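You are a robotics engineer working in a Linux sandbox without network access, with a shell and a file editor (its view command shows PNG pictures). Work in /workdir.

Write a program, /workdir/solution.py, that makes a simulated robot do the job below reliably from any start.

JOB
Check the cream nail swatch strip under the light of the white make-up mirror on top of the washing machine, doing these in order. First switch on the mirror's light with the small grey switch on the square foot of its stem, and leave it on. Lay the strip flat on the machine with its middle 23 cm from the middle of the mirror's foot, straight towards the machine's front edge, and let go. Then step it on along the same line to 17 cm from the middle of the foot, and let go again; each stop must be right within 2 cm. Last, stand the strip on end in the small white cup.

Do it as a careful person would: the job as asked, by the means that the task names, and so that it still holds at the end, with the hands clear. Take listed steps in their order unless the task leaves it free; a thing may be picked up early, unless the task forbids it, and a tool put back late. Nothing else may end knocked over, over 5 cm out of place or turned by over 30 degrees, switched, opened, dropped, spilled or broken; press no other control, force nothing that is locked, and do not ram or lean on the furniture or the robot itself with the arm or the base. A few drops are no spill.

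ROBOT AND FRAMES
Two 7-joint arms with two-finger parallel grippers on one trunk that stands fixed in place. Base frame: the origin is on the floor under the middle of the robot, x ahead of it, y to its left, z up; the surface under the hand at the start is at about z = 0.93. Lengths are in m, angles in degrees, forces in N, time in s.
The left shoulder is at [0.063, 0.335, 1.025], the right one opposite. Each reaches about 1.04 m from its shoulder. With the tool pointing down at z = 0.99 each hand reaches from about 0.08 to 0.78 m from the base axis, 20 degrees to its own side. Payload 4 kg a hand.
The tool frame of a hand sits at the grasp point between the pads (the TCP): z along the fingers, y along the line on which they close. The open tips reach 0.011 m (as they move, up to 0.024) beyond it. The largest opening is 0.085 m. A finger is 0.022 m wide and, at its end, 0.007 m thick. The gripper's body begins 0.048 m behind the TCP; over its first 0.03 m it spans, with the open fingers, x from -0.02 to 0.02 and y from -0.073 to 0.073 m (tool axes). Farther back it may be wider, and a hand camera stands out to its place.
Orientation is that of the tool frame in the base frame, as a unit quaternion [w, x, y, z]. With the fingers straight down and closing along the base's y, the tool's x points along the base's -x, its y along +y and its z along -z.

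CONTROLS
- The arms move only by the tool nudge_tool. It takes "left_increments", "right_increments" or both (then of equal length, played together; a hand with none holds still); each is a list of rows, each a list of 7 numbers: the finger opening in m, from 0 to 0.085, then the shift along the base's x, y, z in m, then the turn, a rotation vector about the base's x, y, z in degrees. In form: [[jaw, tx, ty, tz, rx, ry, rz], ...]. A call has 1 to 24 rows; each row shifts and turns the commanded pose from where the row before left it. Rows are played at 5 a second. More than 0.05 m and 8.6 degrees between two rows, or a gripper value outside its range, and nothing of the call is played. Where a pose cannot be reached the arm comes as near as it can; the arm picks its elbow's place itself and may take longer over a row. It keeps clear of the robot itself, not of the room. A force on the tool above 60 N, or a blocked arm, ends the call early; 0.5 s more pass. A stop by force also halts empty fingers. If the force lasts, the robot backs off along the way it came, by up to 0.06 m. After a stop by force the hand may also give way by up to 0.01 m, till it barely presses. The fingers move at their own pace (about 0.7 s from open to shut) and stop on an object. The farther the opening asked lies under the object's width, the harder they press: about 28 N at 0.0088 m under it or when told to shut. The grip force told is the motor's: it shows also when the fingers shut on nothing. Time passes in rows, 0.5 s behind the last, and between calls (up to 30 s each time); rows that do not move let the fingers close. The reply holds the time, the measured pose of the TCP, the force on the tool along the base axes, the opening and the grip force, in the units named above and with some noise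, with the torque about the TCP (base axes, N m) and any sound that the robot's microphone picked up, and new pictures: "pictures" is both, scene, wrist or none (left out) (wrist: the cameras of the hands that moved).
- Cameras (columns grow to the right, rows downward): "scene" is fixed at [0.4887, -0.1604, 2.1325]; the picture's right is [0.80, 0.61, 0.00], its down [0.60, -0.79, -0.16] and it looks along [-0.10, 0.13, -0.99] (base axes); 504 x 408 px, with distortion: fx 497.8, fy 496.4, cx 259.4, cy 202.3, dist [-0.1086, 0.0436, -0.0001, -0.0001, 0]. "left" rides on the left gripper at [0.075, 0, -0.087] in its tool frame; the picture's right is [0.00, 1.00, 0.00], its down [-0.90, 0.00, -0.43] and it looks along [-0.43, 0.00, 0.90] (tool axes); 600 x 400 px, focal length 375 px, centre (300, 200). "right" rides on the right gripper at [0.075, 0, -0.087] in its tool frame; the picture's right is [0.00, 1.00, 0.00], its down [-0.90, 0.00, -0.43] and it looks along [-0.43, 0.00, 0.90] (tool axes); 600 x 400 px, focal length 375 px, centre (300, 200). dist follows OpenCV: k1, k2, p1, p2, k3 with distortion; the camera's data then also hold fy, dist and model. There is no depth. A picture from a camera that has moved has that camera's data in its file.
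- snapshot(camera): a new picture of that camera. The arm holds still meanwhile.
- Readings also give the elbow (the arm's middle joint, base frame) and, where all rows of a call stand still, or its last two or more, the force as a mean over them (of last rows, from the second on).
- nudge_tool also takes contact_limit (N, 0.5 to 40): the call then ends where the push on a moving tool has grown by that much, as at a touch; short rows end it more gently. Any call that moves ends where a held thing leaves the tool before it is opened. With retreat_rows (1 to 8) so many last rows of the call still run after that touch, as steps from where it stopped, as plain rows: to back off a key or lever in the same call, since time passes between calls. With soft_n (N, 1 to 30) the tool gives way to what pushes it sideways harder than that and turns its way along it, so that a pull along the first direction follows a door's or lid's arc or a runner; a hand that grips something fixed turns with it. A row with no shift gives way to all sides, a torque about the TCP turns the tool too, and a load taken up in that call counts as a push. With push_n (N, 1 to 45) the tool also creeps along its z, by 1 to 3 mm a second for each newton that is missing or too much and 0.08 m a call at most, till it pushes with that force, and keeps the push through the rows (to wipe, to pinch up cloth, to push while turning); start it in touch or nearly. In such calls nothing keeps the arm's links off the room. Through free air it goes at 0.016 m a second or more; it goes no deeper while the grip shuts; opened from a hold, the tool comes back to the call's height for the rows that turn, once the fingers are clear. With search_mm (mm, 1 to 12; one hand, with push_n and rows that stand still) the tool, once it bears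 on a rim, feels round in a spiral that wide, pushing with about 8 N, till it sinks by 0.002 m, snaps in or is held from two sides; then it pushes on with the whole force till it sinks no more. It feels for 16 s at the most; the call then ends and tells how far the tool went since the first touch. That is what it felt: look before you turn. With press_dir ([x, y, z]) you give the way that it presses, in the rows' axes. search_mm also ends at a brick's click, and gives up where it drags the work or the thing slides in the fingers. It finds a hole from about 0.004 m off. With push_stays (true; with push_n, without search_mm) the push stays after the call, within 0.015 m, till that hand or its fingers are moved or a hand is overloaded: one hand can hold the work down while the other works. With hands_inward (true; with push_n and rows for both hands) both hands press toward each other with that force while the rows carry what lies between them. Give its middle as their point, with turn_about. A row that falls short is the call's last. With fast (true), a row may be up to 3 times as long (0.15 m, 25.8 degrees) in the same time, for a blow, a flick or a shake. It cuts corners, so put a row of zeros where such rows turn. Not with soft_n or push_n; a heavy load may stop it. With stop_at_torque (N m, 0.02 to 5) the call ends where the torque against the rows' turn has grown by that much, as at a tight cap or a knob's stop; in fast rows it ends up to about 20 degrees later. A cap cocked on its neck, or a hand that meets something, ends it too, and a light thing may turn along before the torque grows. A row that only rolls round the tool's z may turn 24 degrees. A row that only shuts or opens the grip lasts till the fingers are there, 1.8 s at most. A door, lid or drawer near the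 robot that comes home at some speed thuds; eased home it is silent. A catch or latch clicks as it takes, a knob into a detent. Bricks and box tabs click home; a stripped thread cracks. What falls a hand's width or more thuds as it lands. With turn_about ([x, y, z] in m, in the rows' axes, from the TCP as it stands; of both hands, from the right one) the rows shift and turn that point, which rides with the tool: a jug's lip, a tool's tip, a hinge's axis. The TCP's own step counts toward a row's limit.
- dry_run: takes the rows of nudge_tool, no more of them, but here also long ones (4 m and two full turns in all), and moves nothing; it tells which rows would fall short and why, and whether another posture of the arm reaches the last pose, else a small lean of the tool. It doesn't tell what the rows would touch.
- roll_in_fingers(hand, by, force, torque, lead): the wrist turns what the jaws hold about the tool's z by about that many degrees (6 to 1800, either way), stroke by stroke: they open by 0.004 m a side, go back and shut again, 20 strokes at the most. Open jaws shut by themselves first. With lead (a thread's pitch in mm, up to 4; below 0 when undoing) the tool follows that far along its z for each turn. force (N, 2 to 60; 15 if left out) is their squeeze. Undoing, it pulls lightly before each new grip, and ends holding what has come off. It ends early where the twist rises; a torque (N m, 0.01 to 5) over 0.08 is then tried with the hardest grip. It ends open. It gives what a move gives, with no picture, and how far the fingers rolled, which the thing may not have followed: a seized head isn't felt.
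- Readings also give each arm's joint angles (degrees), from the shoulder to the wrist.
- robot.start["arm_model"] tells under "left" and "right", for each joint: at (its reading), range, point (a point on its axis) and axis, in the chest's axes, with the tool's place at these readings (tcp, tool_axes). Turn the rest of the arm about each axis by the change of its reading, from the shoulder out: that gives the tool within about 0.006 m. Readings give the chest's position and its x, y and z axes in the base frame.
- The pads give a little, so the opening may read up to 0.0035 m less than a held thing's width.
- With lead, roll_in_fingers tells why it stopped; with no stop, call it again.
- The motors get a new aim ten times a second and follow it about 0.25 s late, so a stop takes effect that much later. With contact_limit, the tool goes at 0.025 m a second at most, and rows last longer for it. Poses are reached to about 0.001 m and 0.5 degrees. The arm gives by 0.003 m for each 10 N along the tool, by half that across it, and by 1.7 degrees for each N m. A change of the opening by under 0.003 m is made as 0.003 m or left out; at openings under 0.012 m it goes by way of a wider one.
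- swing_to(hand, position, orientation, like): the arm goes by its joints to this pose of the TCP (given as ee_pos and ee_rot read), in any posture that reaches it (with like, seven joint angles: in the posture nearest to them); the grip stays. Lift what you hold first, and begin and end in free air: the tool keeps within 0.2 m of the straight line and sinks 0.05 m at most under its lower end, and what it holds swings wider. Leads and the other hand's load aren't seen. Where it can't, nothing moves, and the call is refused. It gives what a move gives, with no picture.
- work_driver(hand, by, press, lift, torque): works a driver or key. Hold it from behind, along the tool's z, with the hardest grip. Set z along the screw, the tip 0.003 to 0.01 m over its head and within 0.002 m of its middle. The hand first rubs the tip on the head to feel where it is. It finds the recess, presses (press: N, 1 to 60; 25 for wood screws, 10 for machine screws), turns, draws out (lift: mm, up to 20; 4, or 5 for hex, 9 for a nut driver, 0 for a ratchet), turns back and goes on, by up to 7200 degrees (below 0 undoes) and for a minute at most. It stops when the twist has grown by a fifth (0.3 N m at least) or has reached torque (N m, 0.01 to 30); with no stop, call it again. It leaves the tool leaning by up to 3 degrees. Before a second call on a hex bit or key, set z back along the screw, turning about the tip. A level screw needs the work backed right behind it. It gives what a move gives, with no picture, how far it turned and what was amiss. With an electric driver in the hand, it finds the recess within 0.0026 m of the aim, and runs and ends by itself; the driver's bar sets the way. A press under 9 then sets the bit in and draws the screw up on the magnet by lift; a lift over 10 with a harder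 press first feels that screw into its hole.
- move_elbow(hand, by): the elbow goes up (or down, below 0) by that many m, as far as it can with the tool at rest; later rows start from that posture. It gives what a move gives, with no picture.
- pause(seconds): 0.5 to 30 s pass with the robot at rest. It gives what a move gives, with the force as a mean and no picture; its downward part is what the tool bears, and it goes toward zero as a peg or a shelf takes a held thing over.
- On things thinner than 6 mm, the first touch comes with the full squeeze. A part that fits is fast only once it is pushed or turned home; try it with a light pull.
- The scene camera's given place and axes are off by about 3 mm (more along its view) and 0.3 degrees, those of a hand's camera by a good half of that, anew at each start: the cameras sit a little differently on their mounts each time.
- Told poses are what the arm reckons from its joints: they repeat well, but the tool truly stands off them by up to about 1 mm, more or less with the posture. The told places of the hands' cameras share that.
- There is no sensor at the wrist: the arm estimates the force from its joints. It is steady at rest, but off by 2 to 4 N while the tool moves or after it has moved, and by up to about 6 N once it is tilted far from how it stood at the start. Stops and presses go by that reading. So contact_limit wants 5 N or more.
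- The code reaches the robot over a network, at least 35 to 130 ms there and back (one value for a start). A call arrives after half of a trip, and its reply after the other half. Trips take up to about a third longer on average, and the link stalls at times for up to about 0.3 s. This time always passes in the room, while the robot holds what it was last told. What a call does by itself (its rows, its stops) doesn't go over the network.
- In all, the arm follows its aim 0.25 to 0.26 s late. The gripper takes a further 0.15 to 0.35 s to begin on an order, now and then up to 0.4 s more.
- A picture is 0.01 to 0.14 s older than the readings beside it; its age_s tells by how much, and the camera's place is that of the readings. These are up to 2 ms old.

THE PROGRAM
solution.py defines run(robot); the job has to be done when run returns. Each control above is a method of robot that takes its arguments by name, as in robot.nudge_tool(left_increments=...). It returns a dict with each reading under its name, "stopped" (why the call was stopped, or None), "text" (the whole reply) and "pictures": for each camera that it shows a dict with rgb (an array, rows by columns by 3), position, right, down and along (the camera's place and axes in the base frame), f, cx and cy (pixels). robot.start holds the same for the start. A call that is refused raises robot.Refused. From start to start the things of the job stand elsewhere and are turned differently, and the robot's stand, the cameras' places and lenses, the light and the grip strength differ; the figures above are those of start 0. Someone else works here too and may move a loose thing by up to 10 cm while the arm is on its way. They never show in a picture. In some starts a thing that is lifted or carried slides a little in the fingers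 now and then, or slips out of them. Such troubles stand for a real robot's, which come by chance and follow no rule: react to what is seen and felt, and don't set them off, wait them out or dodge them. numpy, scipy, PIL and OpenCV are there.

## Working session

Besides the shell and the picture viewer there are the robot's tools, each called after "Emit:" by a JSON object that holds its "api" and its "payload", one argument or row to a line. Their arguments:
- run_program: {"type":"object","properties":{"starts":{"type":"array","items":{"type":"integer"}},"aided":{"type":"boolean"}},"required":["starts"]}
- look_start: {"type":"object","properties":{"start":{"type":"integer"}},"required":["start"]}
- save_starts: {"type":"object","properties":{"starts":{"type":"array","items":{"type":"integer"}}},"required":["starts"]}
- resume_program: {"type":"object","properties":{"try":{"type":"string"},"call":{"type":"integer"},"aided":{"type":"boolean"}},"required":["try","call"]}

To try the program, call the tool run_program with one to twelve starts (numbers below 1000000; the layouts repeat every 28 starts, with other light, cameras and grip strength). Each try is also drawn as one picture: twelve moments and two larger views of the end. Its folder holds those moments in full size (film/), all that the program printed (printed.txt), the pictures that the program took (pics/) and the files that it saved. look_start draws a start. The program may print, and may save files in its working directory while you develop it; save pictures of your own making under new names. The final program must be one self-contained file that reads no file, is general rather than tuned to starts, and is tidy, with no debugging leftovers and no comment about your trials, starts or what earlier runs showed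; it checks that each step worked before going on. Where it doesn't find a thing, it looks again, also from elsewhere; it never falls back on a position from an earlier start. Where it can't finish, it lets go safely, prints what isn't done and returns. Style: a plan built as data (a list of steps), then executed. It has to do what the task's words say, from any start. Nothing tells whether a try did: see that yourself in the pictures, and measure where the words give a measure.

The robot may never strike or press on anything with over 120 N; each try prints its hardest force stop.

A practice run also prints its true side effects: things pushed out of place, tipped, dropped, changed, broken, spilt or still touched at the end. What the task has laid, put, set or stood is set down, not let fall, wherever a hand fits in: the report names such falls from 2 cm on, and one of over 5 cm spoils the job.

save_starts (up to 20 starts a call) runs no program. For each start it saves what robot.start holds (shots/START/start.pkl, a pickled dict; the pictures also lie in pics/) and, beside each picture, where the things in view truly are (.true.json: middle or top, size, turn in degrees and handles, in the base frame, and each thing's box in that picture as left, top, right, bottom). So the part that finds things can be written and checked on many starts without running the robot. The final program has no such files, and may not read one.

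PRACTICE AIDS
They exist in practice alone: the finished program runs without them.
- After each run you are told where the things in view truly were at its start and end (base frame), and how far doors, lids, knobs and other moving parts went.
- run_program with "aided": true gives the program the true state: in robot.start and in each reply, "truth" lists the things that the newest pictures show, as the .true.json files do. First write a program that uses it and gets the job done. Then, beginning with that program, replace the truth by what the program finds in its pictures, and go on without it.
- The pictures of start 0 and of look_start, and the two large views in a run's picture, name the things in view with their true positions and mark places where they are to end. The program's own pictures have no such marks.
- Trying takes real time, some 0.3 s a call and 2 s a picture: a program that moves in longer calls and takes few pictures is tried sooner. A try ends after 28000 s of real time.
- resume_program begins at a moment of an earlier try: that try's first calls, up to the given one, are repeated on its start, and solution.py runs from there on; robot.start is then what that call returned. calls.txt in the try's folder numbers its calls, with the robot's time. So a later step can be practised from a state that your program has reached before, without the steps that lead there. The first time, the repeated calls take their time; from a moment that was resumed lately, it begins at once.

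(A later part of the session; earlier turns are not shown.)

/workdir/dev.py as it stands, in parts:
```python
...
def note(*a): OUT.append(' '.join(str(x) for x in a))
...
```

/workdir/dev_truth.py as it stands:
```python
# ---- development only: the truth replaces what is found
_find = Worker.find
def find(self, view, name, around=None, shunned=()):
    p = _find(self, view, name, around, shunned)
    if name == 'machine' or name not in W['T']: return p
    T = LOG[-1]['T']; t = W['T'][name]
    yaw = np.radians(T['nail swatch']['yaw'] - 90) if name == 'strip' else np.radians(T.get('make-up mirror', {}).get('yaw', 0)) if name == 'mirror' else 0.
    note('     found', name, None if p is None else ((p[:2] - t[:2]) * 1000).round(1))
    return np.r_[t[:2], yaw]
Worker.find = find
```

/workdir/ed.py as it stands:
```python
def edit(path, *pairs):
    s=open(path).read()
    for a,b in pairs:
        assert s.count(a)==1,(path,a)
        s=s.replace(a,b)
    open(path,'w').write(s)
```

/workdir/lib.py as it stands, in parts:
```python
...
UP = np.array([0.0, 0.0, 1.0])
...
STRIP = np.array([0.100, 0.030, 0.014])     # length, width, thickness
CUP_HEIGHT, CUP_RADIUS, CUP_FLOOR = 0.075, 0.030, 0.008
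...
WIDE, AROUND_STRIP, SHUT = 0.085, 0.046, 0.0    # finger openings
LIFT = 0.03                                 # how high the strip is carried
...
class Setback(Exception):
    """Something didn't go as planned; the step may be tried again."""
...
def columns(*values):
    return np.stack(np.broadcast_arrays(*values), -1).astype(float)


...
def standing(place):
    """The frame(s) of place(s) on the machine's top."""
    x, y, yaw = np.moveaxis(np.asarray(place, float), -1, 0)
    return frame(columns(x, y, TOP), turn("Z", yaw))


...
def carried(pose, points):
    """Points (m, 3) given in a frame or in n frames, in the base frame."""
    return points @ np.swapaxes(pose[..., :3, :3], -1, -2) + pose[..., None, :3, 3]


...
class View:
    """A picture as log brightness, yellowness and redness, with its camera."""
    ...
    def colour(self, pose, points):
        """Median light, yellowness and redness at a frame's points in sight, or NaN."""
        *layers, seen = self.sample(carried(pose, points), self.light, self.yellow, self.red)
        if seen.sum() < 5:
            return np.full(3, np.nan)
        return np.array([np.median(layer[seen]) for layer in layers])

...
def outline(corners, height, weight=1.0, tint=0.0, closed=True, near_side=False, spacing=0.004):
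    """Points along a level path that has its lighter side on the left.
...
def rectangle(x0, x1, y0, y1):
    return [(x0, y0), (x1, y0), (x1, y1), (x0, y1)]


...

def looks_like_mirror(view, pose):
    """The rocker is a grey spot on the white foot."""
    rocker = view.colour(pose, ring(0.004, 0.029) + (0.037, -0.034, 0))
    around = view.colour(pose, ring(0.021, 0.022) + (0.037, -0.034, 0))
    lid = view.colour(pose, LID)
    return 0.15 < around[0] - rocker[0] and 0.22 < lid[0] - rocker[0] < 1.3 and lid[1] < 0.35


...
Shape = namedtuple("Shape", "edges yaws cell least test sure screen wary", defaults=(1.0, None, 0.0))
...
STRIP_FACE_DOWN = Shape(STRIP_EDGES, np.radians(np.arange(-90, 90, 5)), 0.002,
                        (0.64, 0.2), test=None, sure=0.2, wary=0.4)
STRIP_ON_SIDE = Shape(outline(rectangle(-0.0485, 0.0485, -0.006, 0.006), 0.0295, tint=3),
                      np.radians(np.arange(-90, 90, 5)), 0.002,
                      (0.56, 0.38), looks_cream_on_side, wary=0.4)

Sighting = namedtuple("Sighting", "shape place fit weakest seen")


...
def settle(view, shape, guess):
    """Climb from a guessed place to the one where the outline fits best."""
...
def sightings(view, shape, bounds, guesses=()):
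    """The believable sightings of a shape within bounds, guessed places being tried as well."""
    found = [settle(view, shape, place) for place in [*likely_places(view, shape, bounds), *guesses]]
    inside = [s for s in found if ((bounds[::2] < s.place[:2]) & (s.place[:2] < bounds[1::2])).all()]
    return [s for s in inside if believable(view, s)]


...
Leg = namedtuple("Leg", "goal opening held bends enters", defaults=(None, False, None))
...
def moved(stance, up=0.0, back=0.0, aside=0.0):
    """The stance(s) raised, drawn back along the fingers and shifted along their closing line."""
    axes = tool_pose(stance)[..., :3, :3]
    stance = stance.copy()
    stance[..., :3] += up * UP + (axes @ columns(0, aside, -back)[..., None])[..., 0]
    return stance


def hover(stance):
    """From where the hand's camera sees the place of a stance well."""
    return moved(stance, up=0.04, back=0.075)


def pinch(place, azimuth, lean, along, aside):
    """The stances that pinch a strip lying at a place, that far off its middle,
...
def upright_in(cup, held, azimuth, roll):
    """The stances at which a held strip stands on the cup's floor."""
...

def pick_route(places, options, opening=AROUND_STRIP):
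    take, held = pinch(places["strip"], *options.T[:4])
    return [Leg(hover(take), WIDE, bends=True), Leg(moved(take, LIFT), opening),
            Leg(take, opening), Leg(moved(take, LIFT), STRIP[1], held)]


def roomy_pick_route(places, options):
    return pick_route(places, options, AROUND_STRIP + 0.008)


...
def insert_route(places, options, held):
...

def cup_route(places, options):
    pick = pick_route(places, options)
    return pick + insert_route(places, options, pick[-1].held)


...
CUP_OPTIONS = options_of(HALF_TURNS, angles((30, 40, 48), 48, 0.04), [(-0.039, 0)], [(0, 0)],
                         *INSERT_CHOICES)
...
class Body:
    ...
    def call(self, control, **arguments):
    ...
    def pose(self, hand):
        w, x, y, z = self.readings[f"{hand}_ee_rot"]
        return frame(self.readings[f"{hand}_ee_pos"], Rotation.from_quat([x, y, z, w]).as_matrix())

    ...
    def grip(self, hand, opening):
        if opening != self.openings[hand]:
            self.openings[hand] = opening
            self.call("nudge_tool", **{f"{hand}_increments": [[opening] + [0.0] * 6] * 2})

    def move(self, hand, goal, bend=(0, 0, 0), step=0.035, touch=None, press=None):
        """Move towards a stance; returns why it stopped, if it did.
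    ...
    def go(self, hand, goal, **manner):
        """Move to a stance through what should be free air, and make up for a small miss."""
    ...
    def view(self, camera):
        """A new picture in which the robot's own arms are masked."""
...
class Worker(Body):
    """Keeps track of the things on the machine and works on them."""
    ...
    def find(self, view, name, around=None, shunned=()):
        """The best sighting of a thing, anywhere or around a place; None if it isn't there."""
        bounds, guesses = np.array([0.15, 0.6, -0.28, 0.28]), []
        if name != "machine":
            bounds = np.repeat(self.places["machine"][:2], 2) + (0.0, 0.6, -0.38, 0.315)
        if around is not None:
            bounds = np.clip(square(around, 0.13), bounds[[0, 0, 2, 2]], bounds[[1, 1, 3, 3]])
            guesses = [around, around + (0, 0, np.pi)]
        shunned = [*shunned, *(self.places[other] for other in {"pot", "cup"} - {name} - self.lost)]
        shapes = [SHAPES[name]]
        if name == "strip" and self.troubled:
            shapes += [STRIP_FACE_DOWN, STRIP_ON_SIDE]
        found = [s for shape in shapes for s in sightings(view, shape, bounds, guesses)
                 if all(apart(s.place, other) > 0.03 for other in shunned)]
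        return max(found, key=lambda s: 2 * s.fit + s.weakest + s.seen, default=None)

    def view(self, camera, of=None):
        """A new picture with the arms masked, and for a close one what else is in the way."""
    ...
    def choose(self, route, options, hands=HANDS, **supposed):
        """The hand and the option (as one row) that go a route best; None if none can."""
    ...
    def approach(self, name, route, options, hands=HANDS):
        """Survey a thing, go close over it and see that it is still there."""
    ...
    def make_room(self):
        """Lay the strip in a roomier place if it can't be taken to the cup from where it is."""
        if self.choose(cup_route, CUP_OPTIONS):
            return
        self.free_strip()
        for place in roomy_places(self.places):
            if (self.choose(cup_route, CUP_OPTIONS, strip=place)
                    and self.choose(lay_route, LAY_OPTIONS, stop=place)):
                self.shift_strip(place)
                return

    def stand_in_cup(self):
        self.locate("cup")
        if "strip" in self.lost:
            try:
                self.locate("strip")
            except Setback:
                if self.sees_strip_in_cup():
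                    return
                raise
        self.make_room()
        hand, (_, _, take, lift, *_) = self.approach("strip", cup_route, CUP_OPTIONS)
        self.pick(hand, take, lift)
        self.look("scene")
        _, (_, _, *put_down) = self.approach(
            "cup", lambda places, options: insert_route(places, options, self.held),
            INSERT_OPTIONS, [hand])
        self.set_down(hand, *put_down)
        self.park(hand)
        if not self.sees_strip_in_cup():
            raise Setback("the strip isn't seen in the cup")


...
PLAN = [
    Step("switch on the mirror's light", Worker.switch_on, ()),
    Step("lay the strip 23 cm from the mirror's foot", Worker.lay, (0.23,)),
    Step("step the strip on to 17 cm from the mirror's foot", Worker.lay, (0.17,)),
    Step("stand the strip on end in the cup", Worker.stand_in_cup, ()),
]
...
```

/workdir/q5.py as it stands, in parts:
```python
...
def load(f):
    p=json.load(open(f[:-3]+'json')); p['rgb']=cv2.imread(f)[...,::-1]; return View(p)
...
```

View /workdir/m1.png

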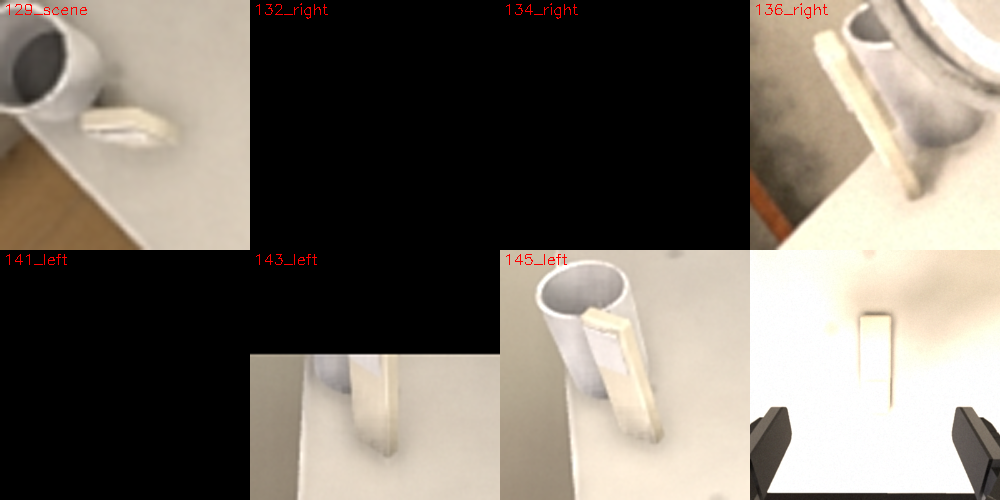

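```bash
cd /workdir && python - <<'E'
from ed import edit
edit('src/2_see.py',
('''def looks_like_mirror(view, pose):''','''def looks_cream_on_end(view, pose):
    """All along its height the strip is yellower than what shows to both sides of it."""
    across = np.cross(pose[:3, 3] - view.eye, UP) @ pose[:3, :3]
    middle = columns(0, 0, np.linspace(0.005, 0.095, 15))
    sides = middle + 0.024 * across / np.linalg.norm(across) * np.array([1, -1])[:, None, None]
    return all(0.02 < (view.colour(pose, middle) - view.colour(pose, side))[1] < 0.3 for side in sides)


def looks_like_mirror(view, pose):'''),
('''
Sighting = namedtuple''','''STRIP_ON_END = Shape(outline(rectangle(-0.007, 0.007, -0.015, 0.015), STRIP[0], tint=3),
                     np.radians(np.arange(-90, 90, 15)), 0.002,
                     (0.5, 0.2), looks_cream_on_end, wary=0.5)

Sighting = namedtuple'''))
edit('src/4_plan.py',
('''def pick_route(places, options, opening=AROUND_STRIP):
    take, held = pinch(places["strip"], *options.T[:4])
    return [Leg(hover(take), WIDE, bends=True), Leg(moved(take, LIFT), opening),
            Leg(take, opening), Leg(moved(take, LIFT), STRIP[1], held)]
''','''def taking(take, held, opening):
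    """The legs that take the strip at a stance and lift it."""
    return [Leg(hover(take), WIDE, bends=True), Leg(moved(take, LIFT), opening),
            Leg(take, opening), Leg(moved(take, LIFT), STRIP[1], held)]


def pick_route(places, options):
    return taking(*pinch(places["strip"], *options.T[:4]), AROUND_STRIP)
'''),
('''    return pick_route(places, options, AROUND_STRIP + 0.008)
''','''    return taking(*pinch(places["strip"], *options.T[:4]), AROUND_STRIP + 0.008)
'''),
('''def cup_route(places, options):
    pick = pick_route(places, options)
    return pick + insert_route(places, options, pick[-1].held)
''','''def cup_route(places, options, on_end=False):
    take, held = pinch(places["strip"], *options.T[:4])
    if on_end:
        take = moved(upright_in(places["strip"], held, take[:, 3], options[:, -2]), -CUP_FLOOR)
    return taking(take, held, AROUND_STRIP) + insert_route(places, options, held)
'''))
edit('src/5_job.py',
("[STRIP_FACE_DOWN, STRIP_ON_SIDE]","[STRIP_FACE_DOWN, STRIP_ON_SIDE, STRIP_ON_END]"),
('''        if self.choose(cup_route, CUP_OPTIONS):
            return
''','''        if self.shapes["strip"] is STRIP_ON_END or self.choose(cup_route, CUP_OPTIONS):
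            return
'''),
('''        hand, (_, _, take, lift, *_) = self.approach("strip", cup_route, CUP_OPTIONS)
''','''        hand, (_, _, take, lift, *_) = self.approach(
            "strip", lambda *plan: cup_route(*plan, self.shapes["strip"] is STRIP_ON_END), CUP_OPTIONS)
'''))
E
cat src/*.py > lib.py; awk 'length>106' lib.py | wc -l
cat > dev_stand.py <<'E'


# ---- development only: leave the strip standing on end beside the cup, as a slip can
STOOD = {'n': 0}
_inspect = Worker.inspect
def inspect(self, hand, name):
    v = _inspect(self, hand, name)
    if name == 'cup' and self.held is not None and STOOD['n'] < 1:
        STOOD['n'] += 1
        s = self.stances[hand]; at = carried(self.pose(hand) @ self.held, STRIP[None] * [0, 0, .5])[0]
        m = self.places['machine']; at[0] = max(at[0], m[0] + 0.02); at[1] = np.clip(at[1], m[1] - .3, m[1] + .295)
        rng = np.random.default_rng(int(abs(at[0]) * 1e6))
        put = upright_in(at, self.held[None], s[3:4] + rng.uniform(-.15, .15), s[5:6])[0]
        self.go(hand, moved(put, 0.08)); self.move(hand, moved(put, -CUP_FLOOR - 0.003), step=0.004, touch=7)
        self.grip(hand, 0.046); self.go(hand, moved(self.stances[hand], 0.08), step=0.01); self.grip(hand, SHUT)
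        self.call("snapshot", camera="scene"); note('DROP 0 0 0')
        raise Setback('dropped')
    return v
Worker.inspect = inspect
ATTEMPTS = 5
_print = print
def print(*a): note(*a) if 'dropped' in str(a[0]) else _print(*a)
PLAN[1:3] = [PLAN[2]]
E
python - <<'E'
import cv2,numpy as np,json
from lib import *
d='runs/032_start14016/pics/'
for n in('129_scene','136_right','145_left','143_left','019_scene','134_right'):
    p=json.load(open(d+n+'.json')); p['rgb']=cv2.imread(d+n+'.png')[...,::-1]; v=View(p)
    s=settle(v,STRIP_ON_END,[.719,.255,np.radians(-41)]); b=np.array([.35,.95,-.4,.29])
    print(n,'at truth',s.place.round(3),np.round([s.fit,s.weakest,s.seen],2),looks_cream_on_end(v,standing(s.place)),'| search',[(s.place.round(3).tolist(),*np.round([s.fit,s.weakest,s.seen],2).tolist()) for s in sightings(v,STRIP_ON_END,b)])
E
```

```text
0
129_scene at truth [ 0.716  0.249 -0.562] [0.71 0.46 1.  ] True | search [([0.704, 0.242, -1.309], 0.68, 0.61, 1.0), ([0.716, 0.249, -0.557], 0.71, 0.46, 1.0), ([0.943, 0.135, 0.0], 0.68, 0.33, 1.0)]
136_right at truth [ 0.721  0.258 -0.836] [0.66 0.24 1.  ] False | search [([0.664, 0.189, -0.719], 0.63, 0.2, 1.0), ([0.688, 0.215, -1.052], 0.64, 0.34, 1.0)]
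145_left at truth [ 0.711  0.255 -0.642] [0.7  0.45 1.  ] False | search [([0.711, 0.255, -0.644], 0.69, 0.45, 1.0)]
143_left at truth [ 0.719  0.255 -0.716] [0. 0. 0.] True | search []
019_scene at truth [ 0.713  0.25  -0.382] [ 0.13 -0.12  1.  ] False | search []
134_right at truth [ 0.719  0.255 -0.716] [0. 0. 0.] False | search []
```

```bash
cd /workdir && md5sum solution.py final_v5.py && wc -l src/*.py && diff -r src_v5 src; cat mk.sh; cat dev_stand.py
```

```text
017989f2777224e55b386b964ce48b22  solution.py
017989f2777224e55b386b964ce48b22  final_v5.py
  113 src/1_base.py
  320 src/2_see.py
   77 src/3_arm.py
  263 src/4_plan.py
  497 src/5_job.py
 1270 total
diff -r src_v5/2_see.py src/2_see.py
131a132,139
> def looks_cream_on_end(view, pose):
>     """All along its height the strip is yellower than what shows to both sides of it."""
>     across = np.cross(pose[:3, 3] - view.eye, UP) @ pose[:3, :3]
>     middle = columns(0, 0, np.linspace(0.005, 0.095, 15))
>     sides = middle + 0.024 * across / np.linalg.norm(across) * np.array([1, -1])[:, None, None]
>     return all(0.02 < (view.colour(pose, middle) - view.colour(pose, side))[1] < 0.3 for side in sides)
> 
> 
189a198,200
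> STRIP_ON_END = Shape(outline(rectangle(-0.007, 0.007, -0.015, 0.015), STRIP[0], tint=3),
>                      np.radians(np.arange(-90, 90, 15)), 0.002,
>                      (0.5, 0.2), looks_cream_on_end, wary=0.5)
diff -r src_v5/4_plan.py src/4_plan.py
198,199c198,199
< def pick_route(places, options, opening=AROUND_STRIP):
<     take, held = pinch(places["strip"], *options.T[:4])
---
> def taking(take, held, opening):
>     """The legs that take the strip at a stance and lift it."""
203a204,207
> def pick_route(places, options):
>     return taking(*pinch(places["strip"], *options.T[:4]), AROUND_STRIP)
> 
> 
205c209
<     return pick_route(places, options, AROUND_STRIP + 0.008)
---
>     return taking(*pinch(places["strip"], *options.T[:4]), AROUND_STRIP + 0.008)
227,229c231,235
< def cup_route(places, options):
<     pick = pick_route(places, options)
<     return pick + insert_route(places, options, pick[-1].held)
---
> def cup_route(places, options, on_end=False):
>     take, held = pinch(places["strip"], *options.T[:4])
>     if on_end:
>         take = moved(upright_in(places["strip"], held, take[:, 3], options[:, -2]), -CUP_FLOOR)
>     return taking(take, held, AROUND_STRIP) + insert_route(places, options, held)
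diff -r src_v5/5_job.py src/5_job.py
135c135
<             shapes += [STRIP_FACE_DOWN, STRIP_ON_SIDE]
---
>             shapes += [STRIP_FACE_DOWN, STRIP_ON_SIDE, STRIP_ON_END]
432c432
<         if self.choose(cup_route, CUP_OPTIONS):
---
>         if self.shapes["strip"] is STRIP_ON_END or self.choose(cup_route, CUP_OPTIONS):
451c451,452
<         hand, (_, _, take, lift, *_) = self.approach("strip", cup_route, CUP_OPTIONS)
---
>         hand, (_, _, take, lift, *_) = self.approach(
>             "strip", lambda *plan: cup_route(*plan, self.shapes["strip"] is STRIP_ON_END), CUP_OPTIONS)
#!/bin/sh
cd /workdir; cat src/*.py > lib.py
if [ "$1" = final ]; then cp lib.py solution.py; elif [ "$1" = truth ]; then cat lib.py dev.py dev_truth.py > solution.py; else cat lib.py dev.py > solution.py; fi
python -c "import solution"; wc -l lib.py


# ---- development only: leave the strip standing on end beside the cup, as a slip can
STOOD = {'n': 0}
_inspect = Worker.inspect
def inspect(self, hand, name):
    v = _inspect(self, hand, name)
    if name == 'cup' and self.held is not None and STOOD['n'] < 1:
        STOOD['n'] += 1
        s = self.stances[hand]; at = carried(self.pose(hand) @ self.held, STRIP[None] * [0, 0, .5])[0]
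        m = self.places['machine']; at[0] = max(at[0], m[0] + 0.02); at[1] = np.clip(at[1], m[1] - .3, m[1] + .295)
        rng = np.random.default_rng(int(abs(at[0]) * 1e6))
        put = upright_in(at, self.held[None], s[3:4] + rng.uniform(-.15, .15), s[5:6])[0]
        self.go(hand, moved(put, 0.08)); self.move(hand, moved(put, -CUP_FLOOR - 0.003), step=0.004, touch=7)
        self.grip(hand, 0.046); self.go(hand, moved(self.stances[hand], 0.08), step=0.01); self.grip(hand, SHUT)
        self.call("snapshot", camera="scene"); note('DROP 0 0 0')
        raise Setback('dropped')
    return v
Worker.inspect = inspect
ATTEMPTS = 5
_print = print
def print(*a): note(*a) if 'dropped' in str(a[0]) else _print(*a)
PLAN[1:3] = [PLAN[2]]
```

```bash
cd /workdir && cat src/1_base.py src/2_see.py
```

```text
"""Check a nail swatch strip under a make-up mirror's light, then stand it in a cup.

The job is the list of steps in PLAN. Things are found by fitting outlines of
their shapes to the pictures, and a move is first tried on a model of the arm
and of what stands around it. Lengths are in m and angles in radians.

A place is (x, y, yaw) on the machine's top. A stance is a tool pose given as
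(x, y, z, azimuth, lean, roll): the fingers lean from straight down towards the
azimuth, and with no roll the hand's camera is on that side, too.
"""
import contextlib
import copy
import itertools
from collections import namedtuple

import cv2
import numpy as np
from scipy import fft, ndimage
from scipy.spatial.transform import Rotation

HANDS = ("left", "right")
UP = np.array([0.0, 0.0, 1.0])
TOP = 0.93                                  # height of the machine's top
STRIP = np.array([0.100, 0.030, 0.014])     # length, width, thickness
CUP_HEIGHT, CUP_RADIUS, CUP_FLOOR = 0.075, 0.030, 0.008
# In the mirror's frame: origin under the foot, y towards the stem.
FOOT_MIDDLE = np.array([0.0, -0.004, 0.0])
ROCKER_ON_END = np.array([0.037, -0.023, 0.032])
HEAD_CENTRE = np.array([0.0, 0.025, 0.200])
WIDE, AROUND_STRIP, SHUT = 0.085, 0.046, 0.0    # finger openings
LIFT = 0.03                                 # how high the strip is carried
POSE_SCALE = np.array([1, 1, 1, 0.3, 0.3, 0.3])     # weighs shifts against turns


class Setback(Exception):
    """Something didn't go as planned; the step may be tried again."""


# ---------------------------------------------------------------- geometry

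def frame(position=(0, 0, 0), axes=np.eye(3)):
    """Rigid transform(s) as 4 x 4 matrices."""
    position, axes = np.asarray(position, float), np.asarray(axes, float)
    shape = np.broadcast_shapes(position.shape[:-1], axes.shape[:-2])
    pose = np.zeros(shape + (4, 4))
    pose[..., :3, :3], pose[..., :3, 3], pose[..., 3, 3] = axes, position, 1
    return pose


def columns(*values):
    return np.stack(np.broadcast_arrays(*values), -1).astype(float)


def grid(*axes):
    return np.array(list(itertools.product(*axes)), float)


def turn(order, *angles):
    """Rotation matrices from intrinsic Euler angles."""
    angles = columns(*angles)
    matrices = Rotation.from_euler(order, angles.reshape(-1, len(order))).as_matrix()
    return matrices.reshape(angles.shape[:-1] + (3, 3))


def standing(place):
    """The frame(s) of place(s) on the machine's top."""
    x, y, yaw = np.moveaxis(np.asarray(place, float), -1, 0)
    return frame(columns(x, y, TOP), turn("Z", yaw))


def tool_pose(stance):
    azimuth, lean, roll = np.moveaxis(stance[..., 3:], -1, 0)
    return frame(stance[..., :3], turn("ZYZ", azimuth, np.pi - lean, np.pi + roll))


def stance_near(pose, stance):
    """Of the stances that give a pose, the one nearest to a given stance."""
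    fingers = pose[:3, 2]
    azimuth = stance[3] + wrapped(np.arctan2(fingers[1], fingers[0]) - stance[3], np.pi)
    lean = np.arctan2(fingers[:2] @ heading(azimuth), -fingers[2])
    rest = turn("ZY", azimuth, np.pi - lean).T @ pose[:3, :3]
    roll = stance[5] + wrapped(np.arctan2(-rest[1, 0], -rest[0, 0]) - stance[5])
    return np.r_[pose[:3, 3], azimuth, lean, roll]


def carried(pose, points):
    """Points (m, 3) given in a frame or in n frames, in the base frame."""
    return points @ np.swapaxes(pose[..., :3, :3], -1, -2) + pose[..., None, :3, 3]


def difference(start, goal):
    """Shifts and rotation vectors (n, 6) that lead from n poses to n others."""
    spin = goal[:, :3, :3] @ np.swapaxes(start[:, :3, :3], 1, 2)
    return np.c_[goal[:, :3, 3] - start[:, :3, 3], Rotation.from_matrix(spin).as_rotvec()]


def distances(pose, poses):
    """How far a pose is off each of n others, turns included."""
    return np.linalg.norm(difference(pose[None], poses) * POSE_SCALE, axis=1)


def heading(yaw):
    return columns(np.cos(yaw), np.sin(yaw))


def wrapped(angle, period=2 * np.pi):
    return (angle + period / 2) % period - period / 2


def apart(a, b):
    return float(np.hypot(a[0] - b[0], a[1] - b[1]))


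# -------------------------------------------------------------- perception

class View:
    """A picture as log brightness, yellowness and redness, with its camera."""

    def __init__(self, picture):
        self.camera = picture
        self.eye = np.asarray(picture["position"], float)
        self.axes = np.array([picture[k] for k in ("right", "down", "along")], float)
        rgb = cv2.GaussianBlur(np.asarray(picture["rgb"], np.float32), (0, 0), 0.7)
        red, green, blue = np.moveaxis(np.log(rgb + 6), -1, 0)
        self.light = (red + green + blue) / 3
        self.yellow = (red + green) / 2 - blue
        self.red = red - green
        self.coloured = np.clip((254 - rgb.max(-1)) / 8, 0, 1)      # 0 where glare washes it out
        self.clear = np.ones(self.light.shape, np.float32)

    def project(self, points):
        camera = self.camera
        x, y, depth = np.moveaxis((points - self.eye) @ self.axes.T, -1, 0)
        ahead = np.maximum(depth, 1e-3)
        x, y = x / ahead, y / ahead
        if "dist" in camera:
            k1, k2, p1, p2, k3 = camera["dist"]
            r = np.minimum(x * x + y * y, 1.0)
            gain = 1 + r * (k1 + r * (k2 + r * k3))
            x, y = (x * gain + 2 * p1 * x * y + p2 * (r + 2 * x * x),
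                    y * gain + 2 * p2 * x * y + p1 * (r + 2 * y * y))
        return (camera["cx"] + camera["f"] * x - 0.5,
                camera["cy"] + camera.get("fy", camera["f"]) * y - 0.5, depth)

    def sample(self, points, *layers):
        """The layers' values at the points, then whether the points can be seen."""
        u, v = (np.float32(np.clip(a, -9, 9999)).reshape(-1, a.shape[-1])
                for a in self.project(points)[:2])
        values = [cv2.remap(layer, u, v, cv2.INTER_LINEAR, borderMode=cv2.BORDER_REPLICATE)
                  for layer in layers]
        values.append(cv2.remap(self.clear, u, v, cv2.INTER_LINEAR) > 0.99)
        return [a.reshape(points.shape[:-1]) for a in values]

    def colour(self, pose, points):
        """Median light, yellowness and redness at a frame's points in sight, or NaN."""
        *layers, seen = self.sample(carried(pose, points), self.light, self.yellow, self.red)
        if seen.sum() < 5:
            return np.full(3, np.nan)
        return np.array([np.median(layer[seen]) for layer in layers])

    def hide_spheres(self, centres, radii):
        for u, v, depth, radius in zip(*self.project(centres), radii):
            if depth > radius + 0.01 and abs(u) + abs(v) < 3000:
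                size = self.camera["f"] * radius / depth
                cv2.circle(self.clear, (round(u), round(v)), int(size + 1), 0, -1)

    def hide_hull(self, points):
        u, v, depth = self.project(points)
        corners = np.clip(np.c_[u, v][depth > 0.01], -5000, 5000)
        if len(corners) > 2:
            cv2.fillConvexPoly(self.clear, cv2.convexHull(np.int32(corners)), 0)

    def without(self, points):
        """A copy in which the hull of these points is hidden."""
        view = copy.copy(self)
        view.clear = self.clear.copy()
        view.hide_hull(points)
        return view


def outline(corners, height, weight=1.0, tint=0.0, closed=True, near_side=False, spacing=0.004):
    """Points along a level path that has its lighter side on the left.

    A row holds a point, the way to the lighter side, a weight, whether the point
    only shows to a camera on its darker side, and how much yellow counts as light.
    """
    corners = np.array(corners, float)
    rows = []
    for a, b in zip(corners, np.roll(corners, -1, 0) if closed else corners[1:]):
        length = np.linalg.norm(b - a)
        count = max(1, round(length / spacing))
        along = (b - a) / length
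        rows += [[*(a + (b - a) * (k + 0.5) / count), height, -along[1], along[0], 0,
                  weight * length / count, near_side, tint] for k in range(count)]
    return np.array(rows)


def rectangle(x0, x1, y0, y1):
    return [(x0, y0), (x1, y0), (x1, y1), (x0, y1)]


def square(place, reach):
    """The bounds (x0, x1, y0, y1) round a place."""
    return np.repeat(place[:2], 2) + reach * np.array([-1, 1, -1, 1])


def circle(radius, count=32):
    return radius * heading(np.arange(count) * 2 * np.pi / count)


def ring(radius, height):
    return columns(*circle(radius).T, height)


def patch(x0, x1, y0, y1, height):
    return grid(np.linspace(x0, x1, 7), np.linspace(y0, y1, 5), [height])


def head_rim(radius, y):
    """A circle round the mirror head's middle, in the mirror's frame."""
    x, z = circle(radius, 48).T
    return HEAD_CENTRE + columns(x, y, z)


HEAD = np.vstack([head_rim(0.097, -0.012), head_rim(0.097, 0.012)])
LID = patch(-0.05, -0.01, -0.05, -0.025, 0.027)     # of the battery box in the mirror's foot


def looks_cream(view, pose):
    """The strip's face is yellower than its label, or a little yellower than the top."""
    face = view.colour(pose, patch(-0.005, 0.042, -0.008, 0.008, STRIP[2]))
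    label = view.colour(pose, patch(-0.04, -0.02, -0.008, 0.008, STRIP[2]))
    beside = grid(np.linspace(-0.005, 0.042, 7), (-0.038, -0.03, 0.03, 0.038), [0])
    light, yellow, _ = face - view.colour(pose, beside)
    return 0.06 < face[1] - label[1] < 0.25 or (0.025 < yellow < 0.09 and abs(light) < 0.25)


def looks_cream_on_side(view, pose):
    """The strip's upturned side is a little yellower than the top."""
    side = view.colour(pose, patch(-0.04, 0.04, -0.002, 0.002, STRIP[1]))
    beside = view.colour(pose, grid(np.linspace(-0.04, 0.04, 7), (-0.045, -0.038, 0.038, 0.045), [0]))
    return 0.005 < side[1] - beside[1] < 0.12


def looks_cream_on_end(view, pose):
    """All along its height the strip is yellower than what shows to both sides of it."""
    across = np.cross(pose[:3, 3] - view.eye, UP) @ pose[:3, :3]
    middle = columns(0, 0, np.linspace(0.005, 0.095, 15))
    sides = middle + 0.024 * across / np.linalg.norm(across) * np.array([1, -1])[:, None, None]
    return all(0.02 < (view.colour(pose, middle) - view.colour(pose, side))[1] < 0.3 for side in sides)


def looks_like_mirror(view, pose):
    """The rocker is a grey spot on the white foot."""
    rocker = view.colour(pose, ring(0.004, 0.029) + (0.037, -0.034, 0))
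    around = view.colour(pose, ring(0.021, 0.022) + (0.037, -0.034, 0))
    lid = view.colour(pose, LID)
    return 0.15 < around[0] - rocker[0] and 0.22 < lid[0] - rocker[0] < 1.3 and lid[1] < 0.35


def looks_like_cup(view, pose):
    """A grey inside within a light rim."""
    inside, rim = (view.colour(pose, ring(radius, CUP_HEIGHT)) for radius in (0.016, 0.029))
    return 0.08 < rim[0] - inside[0] < 1.6 and rim[0] > 4.3 and inside[2] < 0.15


def looks_red(view, pose):
    return view.colour(pose, ring(0.008, 0.018))[2] > 0.4


def looks_white(view, pose):
    return view.colour(pose, patch(0.03, 0.3, -0.28, 0.28, 0))[1] < 0.35


# edges: outline rows; yaws: the turns to try; cell: how finely to search; least: the
# lowest fits believed, of the whole outline and of its weakest side; test: a colour
# check, which isn't needed where the weakest side fits better than sure; screen: corners
# of a part of the thing that may hide its outline; wary: how much better the outline has
# to fit for the share of it that is hidden.
Shape = namedtuple("Shape", "edges yaws cell least test sure screen wary", defaults=(1.0, None, 0.0))

STRIP_EDGES = np.vstack([
    outline(rectangle(-0.049, 0.049, -0.015, 0.015), 0.012, tint=3),
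    outline(rectangle(-0.049, 0.049, -0.015, 0.015), 0.0, 0.5, tint=3, near_side=True)])
LABEL_EDGES = outline(rectangle(-0.0445, -0.0145, -0.012, 0.012), 0.015, 0.8, tint=-3)

SHAPES = {
    "machine": Shape(outline([(0.4, 0.325), (0, 0.325), (0, -0.325), (0.4, -0.325)], 0.0,
                             closed=False, spacing=0.01),
                     np.radians(np.arange(-30, 31, 1.5)), 0.005, (0.4, 0.1), looks_white),
    "mirror": Shape(np.vstack([
        outline(rectangle(0.030, 0.046, -0.048, -0.020)[::-1], 0.029, 2.5),
        outline([(-0.062, -0.057), (-0.040, -0.057), (-0.040, -0.065), (-0.020, -0.065),
                 (-0.020, -0.057), (0.001, -0.057), (0.001, -0.013), (-0.062, -0.013)], 0.027),
        outline([(0.005, -0.057), (0.069, -0.057), (0.069, -0.011), (0.005, -0.011)], 0.019, 0.6,
                closed=False),
        outline(rectangle(-0.070, 0.069, -0.007, 0.056), 0.019, 0.6),
    ]), np.radians(np.arange(-180, 180, 5)), 0.002, (0.44, 0.0), looks_like_mirror, 0.58, HEAD, 0.33),
    "pot": Shape(outline(circle(0.022)[::-1], 0.018), np.zeros(1), 0.002, (0.4, 0.0), looks_red),
    "cup": Shape(outline(circle(0.0266)[::-1], CUP_HEIGHT), np.zeros(1), 0.002,
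                 (0.67, 0.35), looks_like_cup),
    "strip": Shape(np.vstack([STRIP_EDGES, LABEL_EDGES]), np.radians(np.arange(-180, 180, 5)), 0.002,
                   (0.46, -0.15), looks_cream, 0.45, wary=0.2),
}
# How a strip that has fallen may lie.
STRIP_FACE_DOWN = Shape(STRIP_EDGES, np.radians(np.arange(-90, 90, 5)), 0.002,
                        (0.64, 0.2), test=None, sure=0.2, wary=0.4)
STRIP_ON_SIDE = Shape(outline(rectangle(-0.0485, 0.0485, -0.006, 0.006), 0.0295, tint=3),
                      np.radians(np.arange(-90, 90, 5)), 0.002,
                      (0.56, 0.38), looks_cream_on_side, wary=0.4)
STRIP_ON_END = Shape(outline(rectangle(-0.007, 0.007, -0.015, 0.015), STRIP[0], tint=3),
                     np.radians(np.arange(-90, 90, 15)), 0.002,
                     (0.5, 0.2), looks_cream_on_end, wary=0.5)

Sighting = namedtuple("Sighting", "shape place fit weakest seen")


def edge_scores(view, edges, poses, reach):
    """For each pose and outline point: how well it lies on an edge (to 1), its weight,
    and whether it is in sight."""
    points = carried(poses, edges[:, :3])
    across = edges[:, 3:6] @ np.swapaxes(poses[:, :3, :3], 1, 2)
    both_sides = np.array([points + reach * across, points - reach * across])
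    light, yellow, coloured, seen = view.sample(both_sides, view.light, view.yellow, view.coloured)
    sight = points - view.eye
    facing = (sight * across).sum(-1) > 0.1 * np.linalg.norm(sight, axis=-1)
    weight = edges[:, 6] * (facing | (edges[:, 7] == 0))
    tint = edges[:, 8] * np.subtract(*yellow)
    # A washed-out colour may speak for an edge, but not against it.
    step = np.subtract(*light) + np.maximum(tint, tint * coloured.min(0))
    return step / (0.06 + np.abs(step)), weight / weight.sum(1, keepdims=True), seen.all(0)


def settle(view, shape, guess):
    """Climb from a guessed place to the one where the outline fits best."""
    guess = np.array(guess, float)
    if shape.screen is not None:
        view = view.without(carried(standing(guess), shape.screen))
    pixel = np.linalg.norm(standing(guess)[:3, 3] - view.eye) / view.camera["f"]
    spin = shape.cell / np.abs(shape.edges[:, :2]).max() if len(shape.yaws) > 1 else 0
    moves = grid(*[(0, -s, s) if s else (0,) for s in (shape.cell, shape.cell, spin)])
    for scale in (1.0, 0.5, 0.25, 0.1):
        reach = max(1.3 * pixel, shape.cell * scale, 0.001)
        for _ in range(8):
            nearby = guess + scale * moves
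            score, weight, seen = edge_scores(view, shape.edges, standing(nearby), reach)
            fit = (score * weight * seen).sum(1) / np.maximum((weight * seen).sum(1), 0.6)
            best = np.argmax(fit)
            guess = nearby[best]
            if best == 0:
                break
    score, weight, seen = score[best], weight[best], seen[best]
    side = np.rint(np.arctan2(shape.edges[:, 4], shape.edges[:, 3]) * 2 / np.pi) % 4
    sides = [np.average(score[seen], weights=(weight * (side == k))[seen]) for k in range(4)
             if weight[seen & (side == k)].sum() > 0.4 * weight[side == k].sum()]
    return Sighting(shape, guess, fit[best], min(sides, default=0.0), weight[seen].sum())


def gradient(layer):
    """A layer's slopes along its two axes, as complex numbers."""
    return ndimage.gaussian_filter(layer, 1.1, (1, 0)) + 1j * ndimage.gaussian_filter(layer, 1.1, (0, 1))


def likely_places(view, shape, bounds, count=10):
    """Places within (x0, x1, y0, y1) where the outline correlates best with the picture."""
    edges = shape.edges[shape.edges[:, 7] == 0]
    border = np.hypot(edges[:, 0], edges[:, 1]).max() + 0.01
    xs, ys = (np.arange(low - border, high + border, shape.cell) for low, high in bounds.reshape(2, 2))
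    level = columns(xs[:, None], ys, TOP + np.median(edges[:, 2]))
    light, yellow, coloured, seen = view.sample(level, view.light, view.yellow, view.coloured)
    light, yellow = gradient(light), gradient(yellow) * ndimage.minimum_filter(coloured, 3)
    size = [fft.next_fast_len(n) for n in light.shape]
    fits = np.zeros((len(shape.yaws),) + light.shape, np.float32)
    for tint in np.unique(edges[:, 8]):
        slope = light + tint * yellow
        slope *= ndimage.binary_erosion(seen, iterations=2) / (0.015 + np.abs(slope))
        spectrum = fft.fft2(slope.astype(np.complex64), size)
        x, y, _, across_x, across_y, _, weight = edges[edges[:, 8] == tint, :7].T
        for fit, spin in zip(fits, np.exp(1j * shape.yaws)):
            spots = np.round((x + 1j * y) * spin / shape.cell)
            kernel = np.zeros(size, np.complex64)
            np.add.at(kernel, (spots.real.astype(int), spots.imag.astype(int)),
                      (across_x + 1j * across_y) * spin * weight)
            fit += fft.ifft2(spectrum * fft.fft2(kernel).conj()).real[:len(xs), :len(ys)]
    fits *= ((xs >= bounds[0]) & (xs <= bounds[1]))[:, None] & (ys >= bounds[2]) & (ys <= bounds[3])
    peaks = np.argwhere((fits == ndimage.maximum_filter(fits, 9, mode="wrap")) & (fits > 0))
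    peaks = peaks[np.argsort(-fits[tuple(peaks.T)])[:count]]
    return [(xs[i], ys[j], shape.yaws[k]) for k, i, j in peaks]


def believable(view, sighting):
    shape, place, fit, weakest, seen = sighting
    return (seen > 0.5 and fit > shape.least[0] + shape.wary * (1 - seen) and weakest > shape.least[1]
            and (weakest > shape.sure or shape.test(view, standing(place))))


def sightings(view, shape, bounds, guesses=()):
    """The believable sightings of a shape within bounds, guessed places being tried as well."""
    found = [settle(view, shape, place) for place in [*likely_places(view, shape, bounds), *guesses]]
    inside = [s for s in found if ((bounds[::2] < s.place[:2]) & (s.place[:2] < bounds[1::2])).all()]
    return [s for s in inside if believable(view, s)]


def ring_glow(view, mirror):
    """How much lighter than the foot the ring on the head's face is; NaN if it isn't in sight."""
    pose = standing(mirror)
    lights = [view.colour(pose, head_rim(radius, -0.008))[0] for radius in (0.075, 0.079, 0.083)]
    return np.max(lights) - view.colour(pose, LID)[0]


def stands_in_cup(view, cup):
    """Whether the strip's end shows over the cup's opening, as light as the rim."""
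    height = CUP_FLOOR + STRIP[0]
    cup = settle(view, SHAPES["cup"], cup)
    rim = view.colour(standing(cup.place), ring(0.029, CUP_HEIGHT))

    def is_cream(view, pose):
        light, yellow, _ = view.colour(pose, patch(-0.01, 0.01, -0.003, 0.003, height)) - rim
        return light > -0.15 and -0.07 < yellow < 0.2

    end = Shape(outline(rectangle(-0.015, 0.015, -0.007, 0.007), height, tint=3),
                np.radians(np.arange(-90, 90, 15)), 0.002, (0.66, 0.45), is_cream, wary=0.5)
    return cup.fit > 0.4 and bool(sightings(view, end, square(cup.place, 0.026)))


# Corners of what hides other things from a camera. By the machine that is the wall
# cabinet and its pair of knobs.
HULLS = {"machine": [grid((0.39, 0.7), np.linspace(-1, 1, 21), (0.52, 0.67)),
                     grid((0.34, 0.39), (0.075, 0.175), (0.59, 0.61))],
         "strip": [grid((-0.053, 0.053), (-0.017, 0.017), (-0.003, 0.017))],
         "mirror": [HEAD, grid((-0.066, 0.066), (-0.055, 0.053), (0.0, 0.026))]}
```

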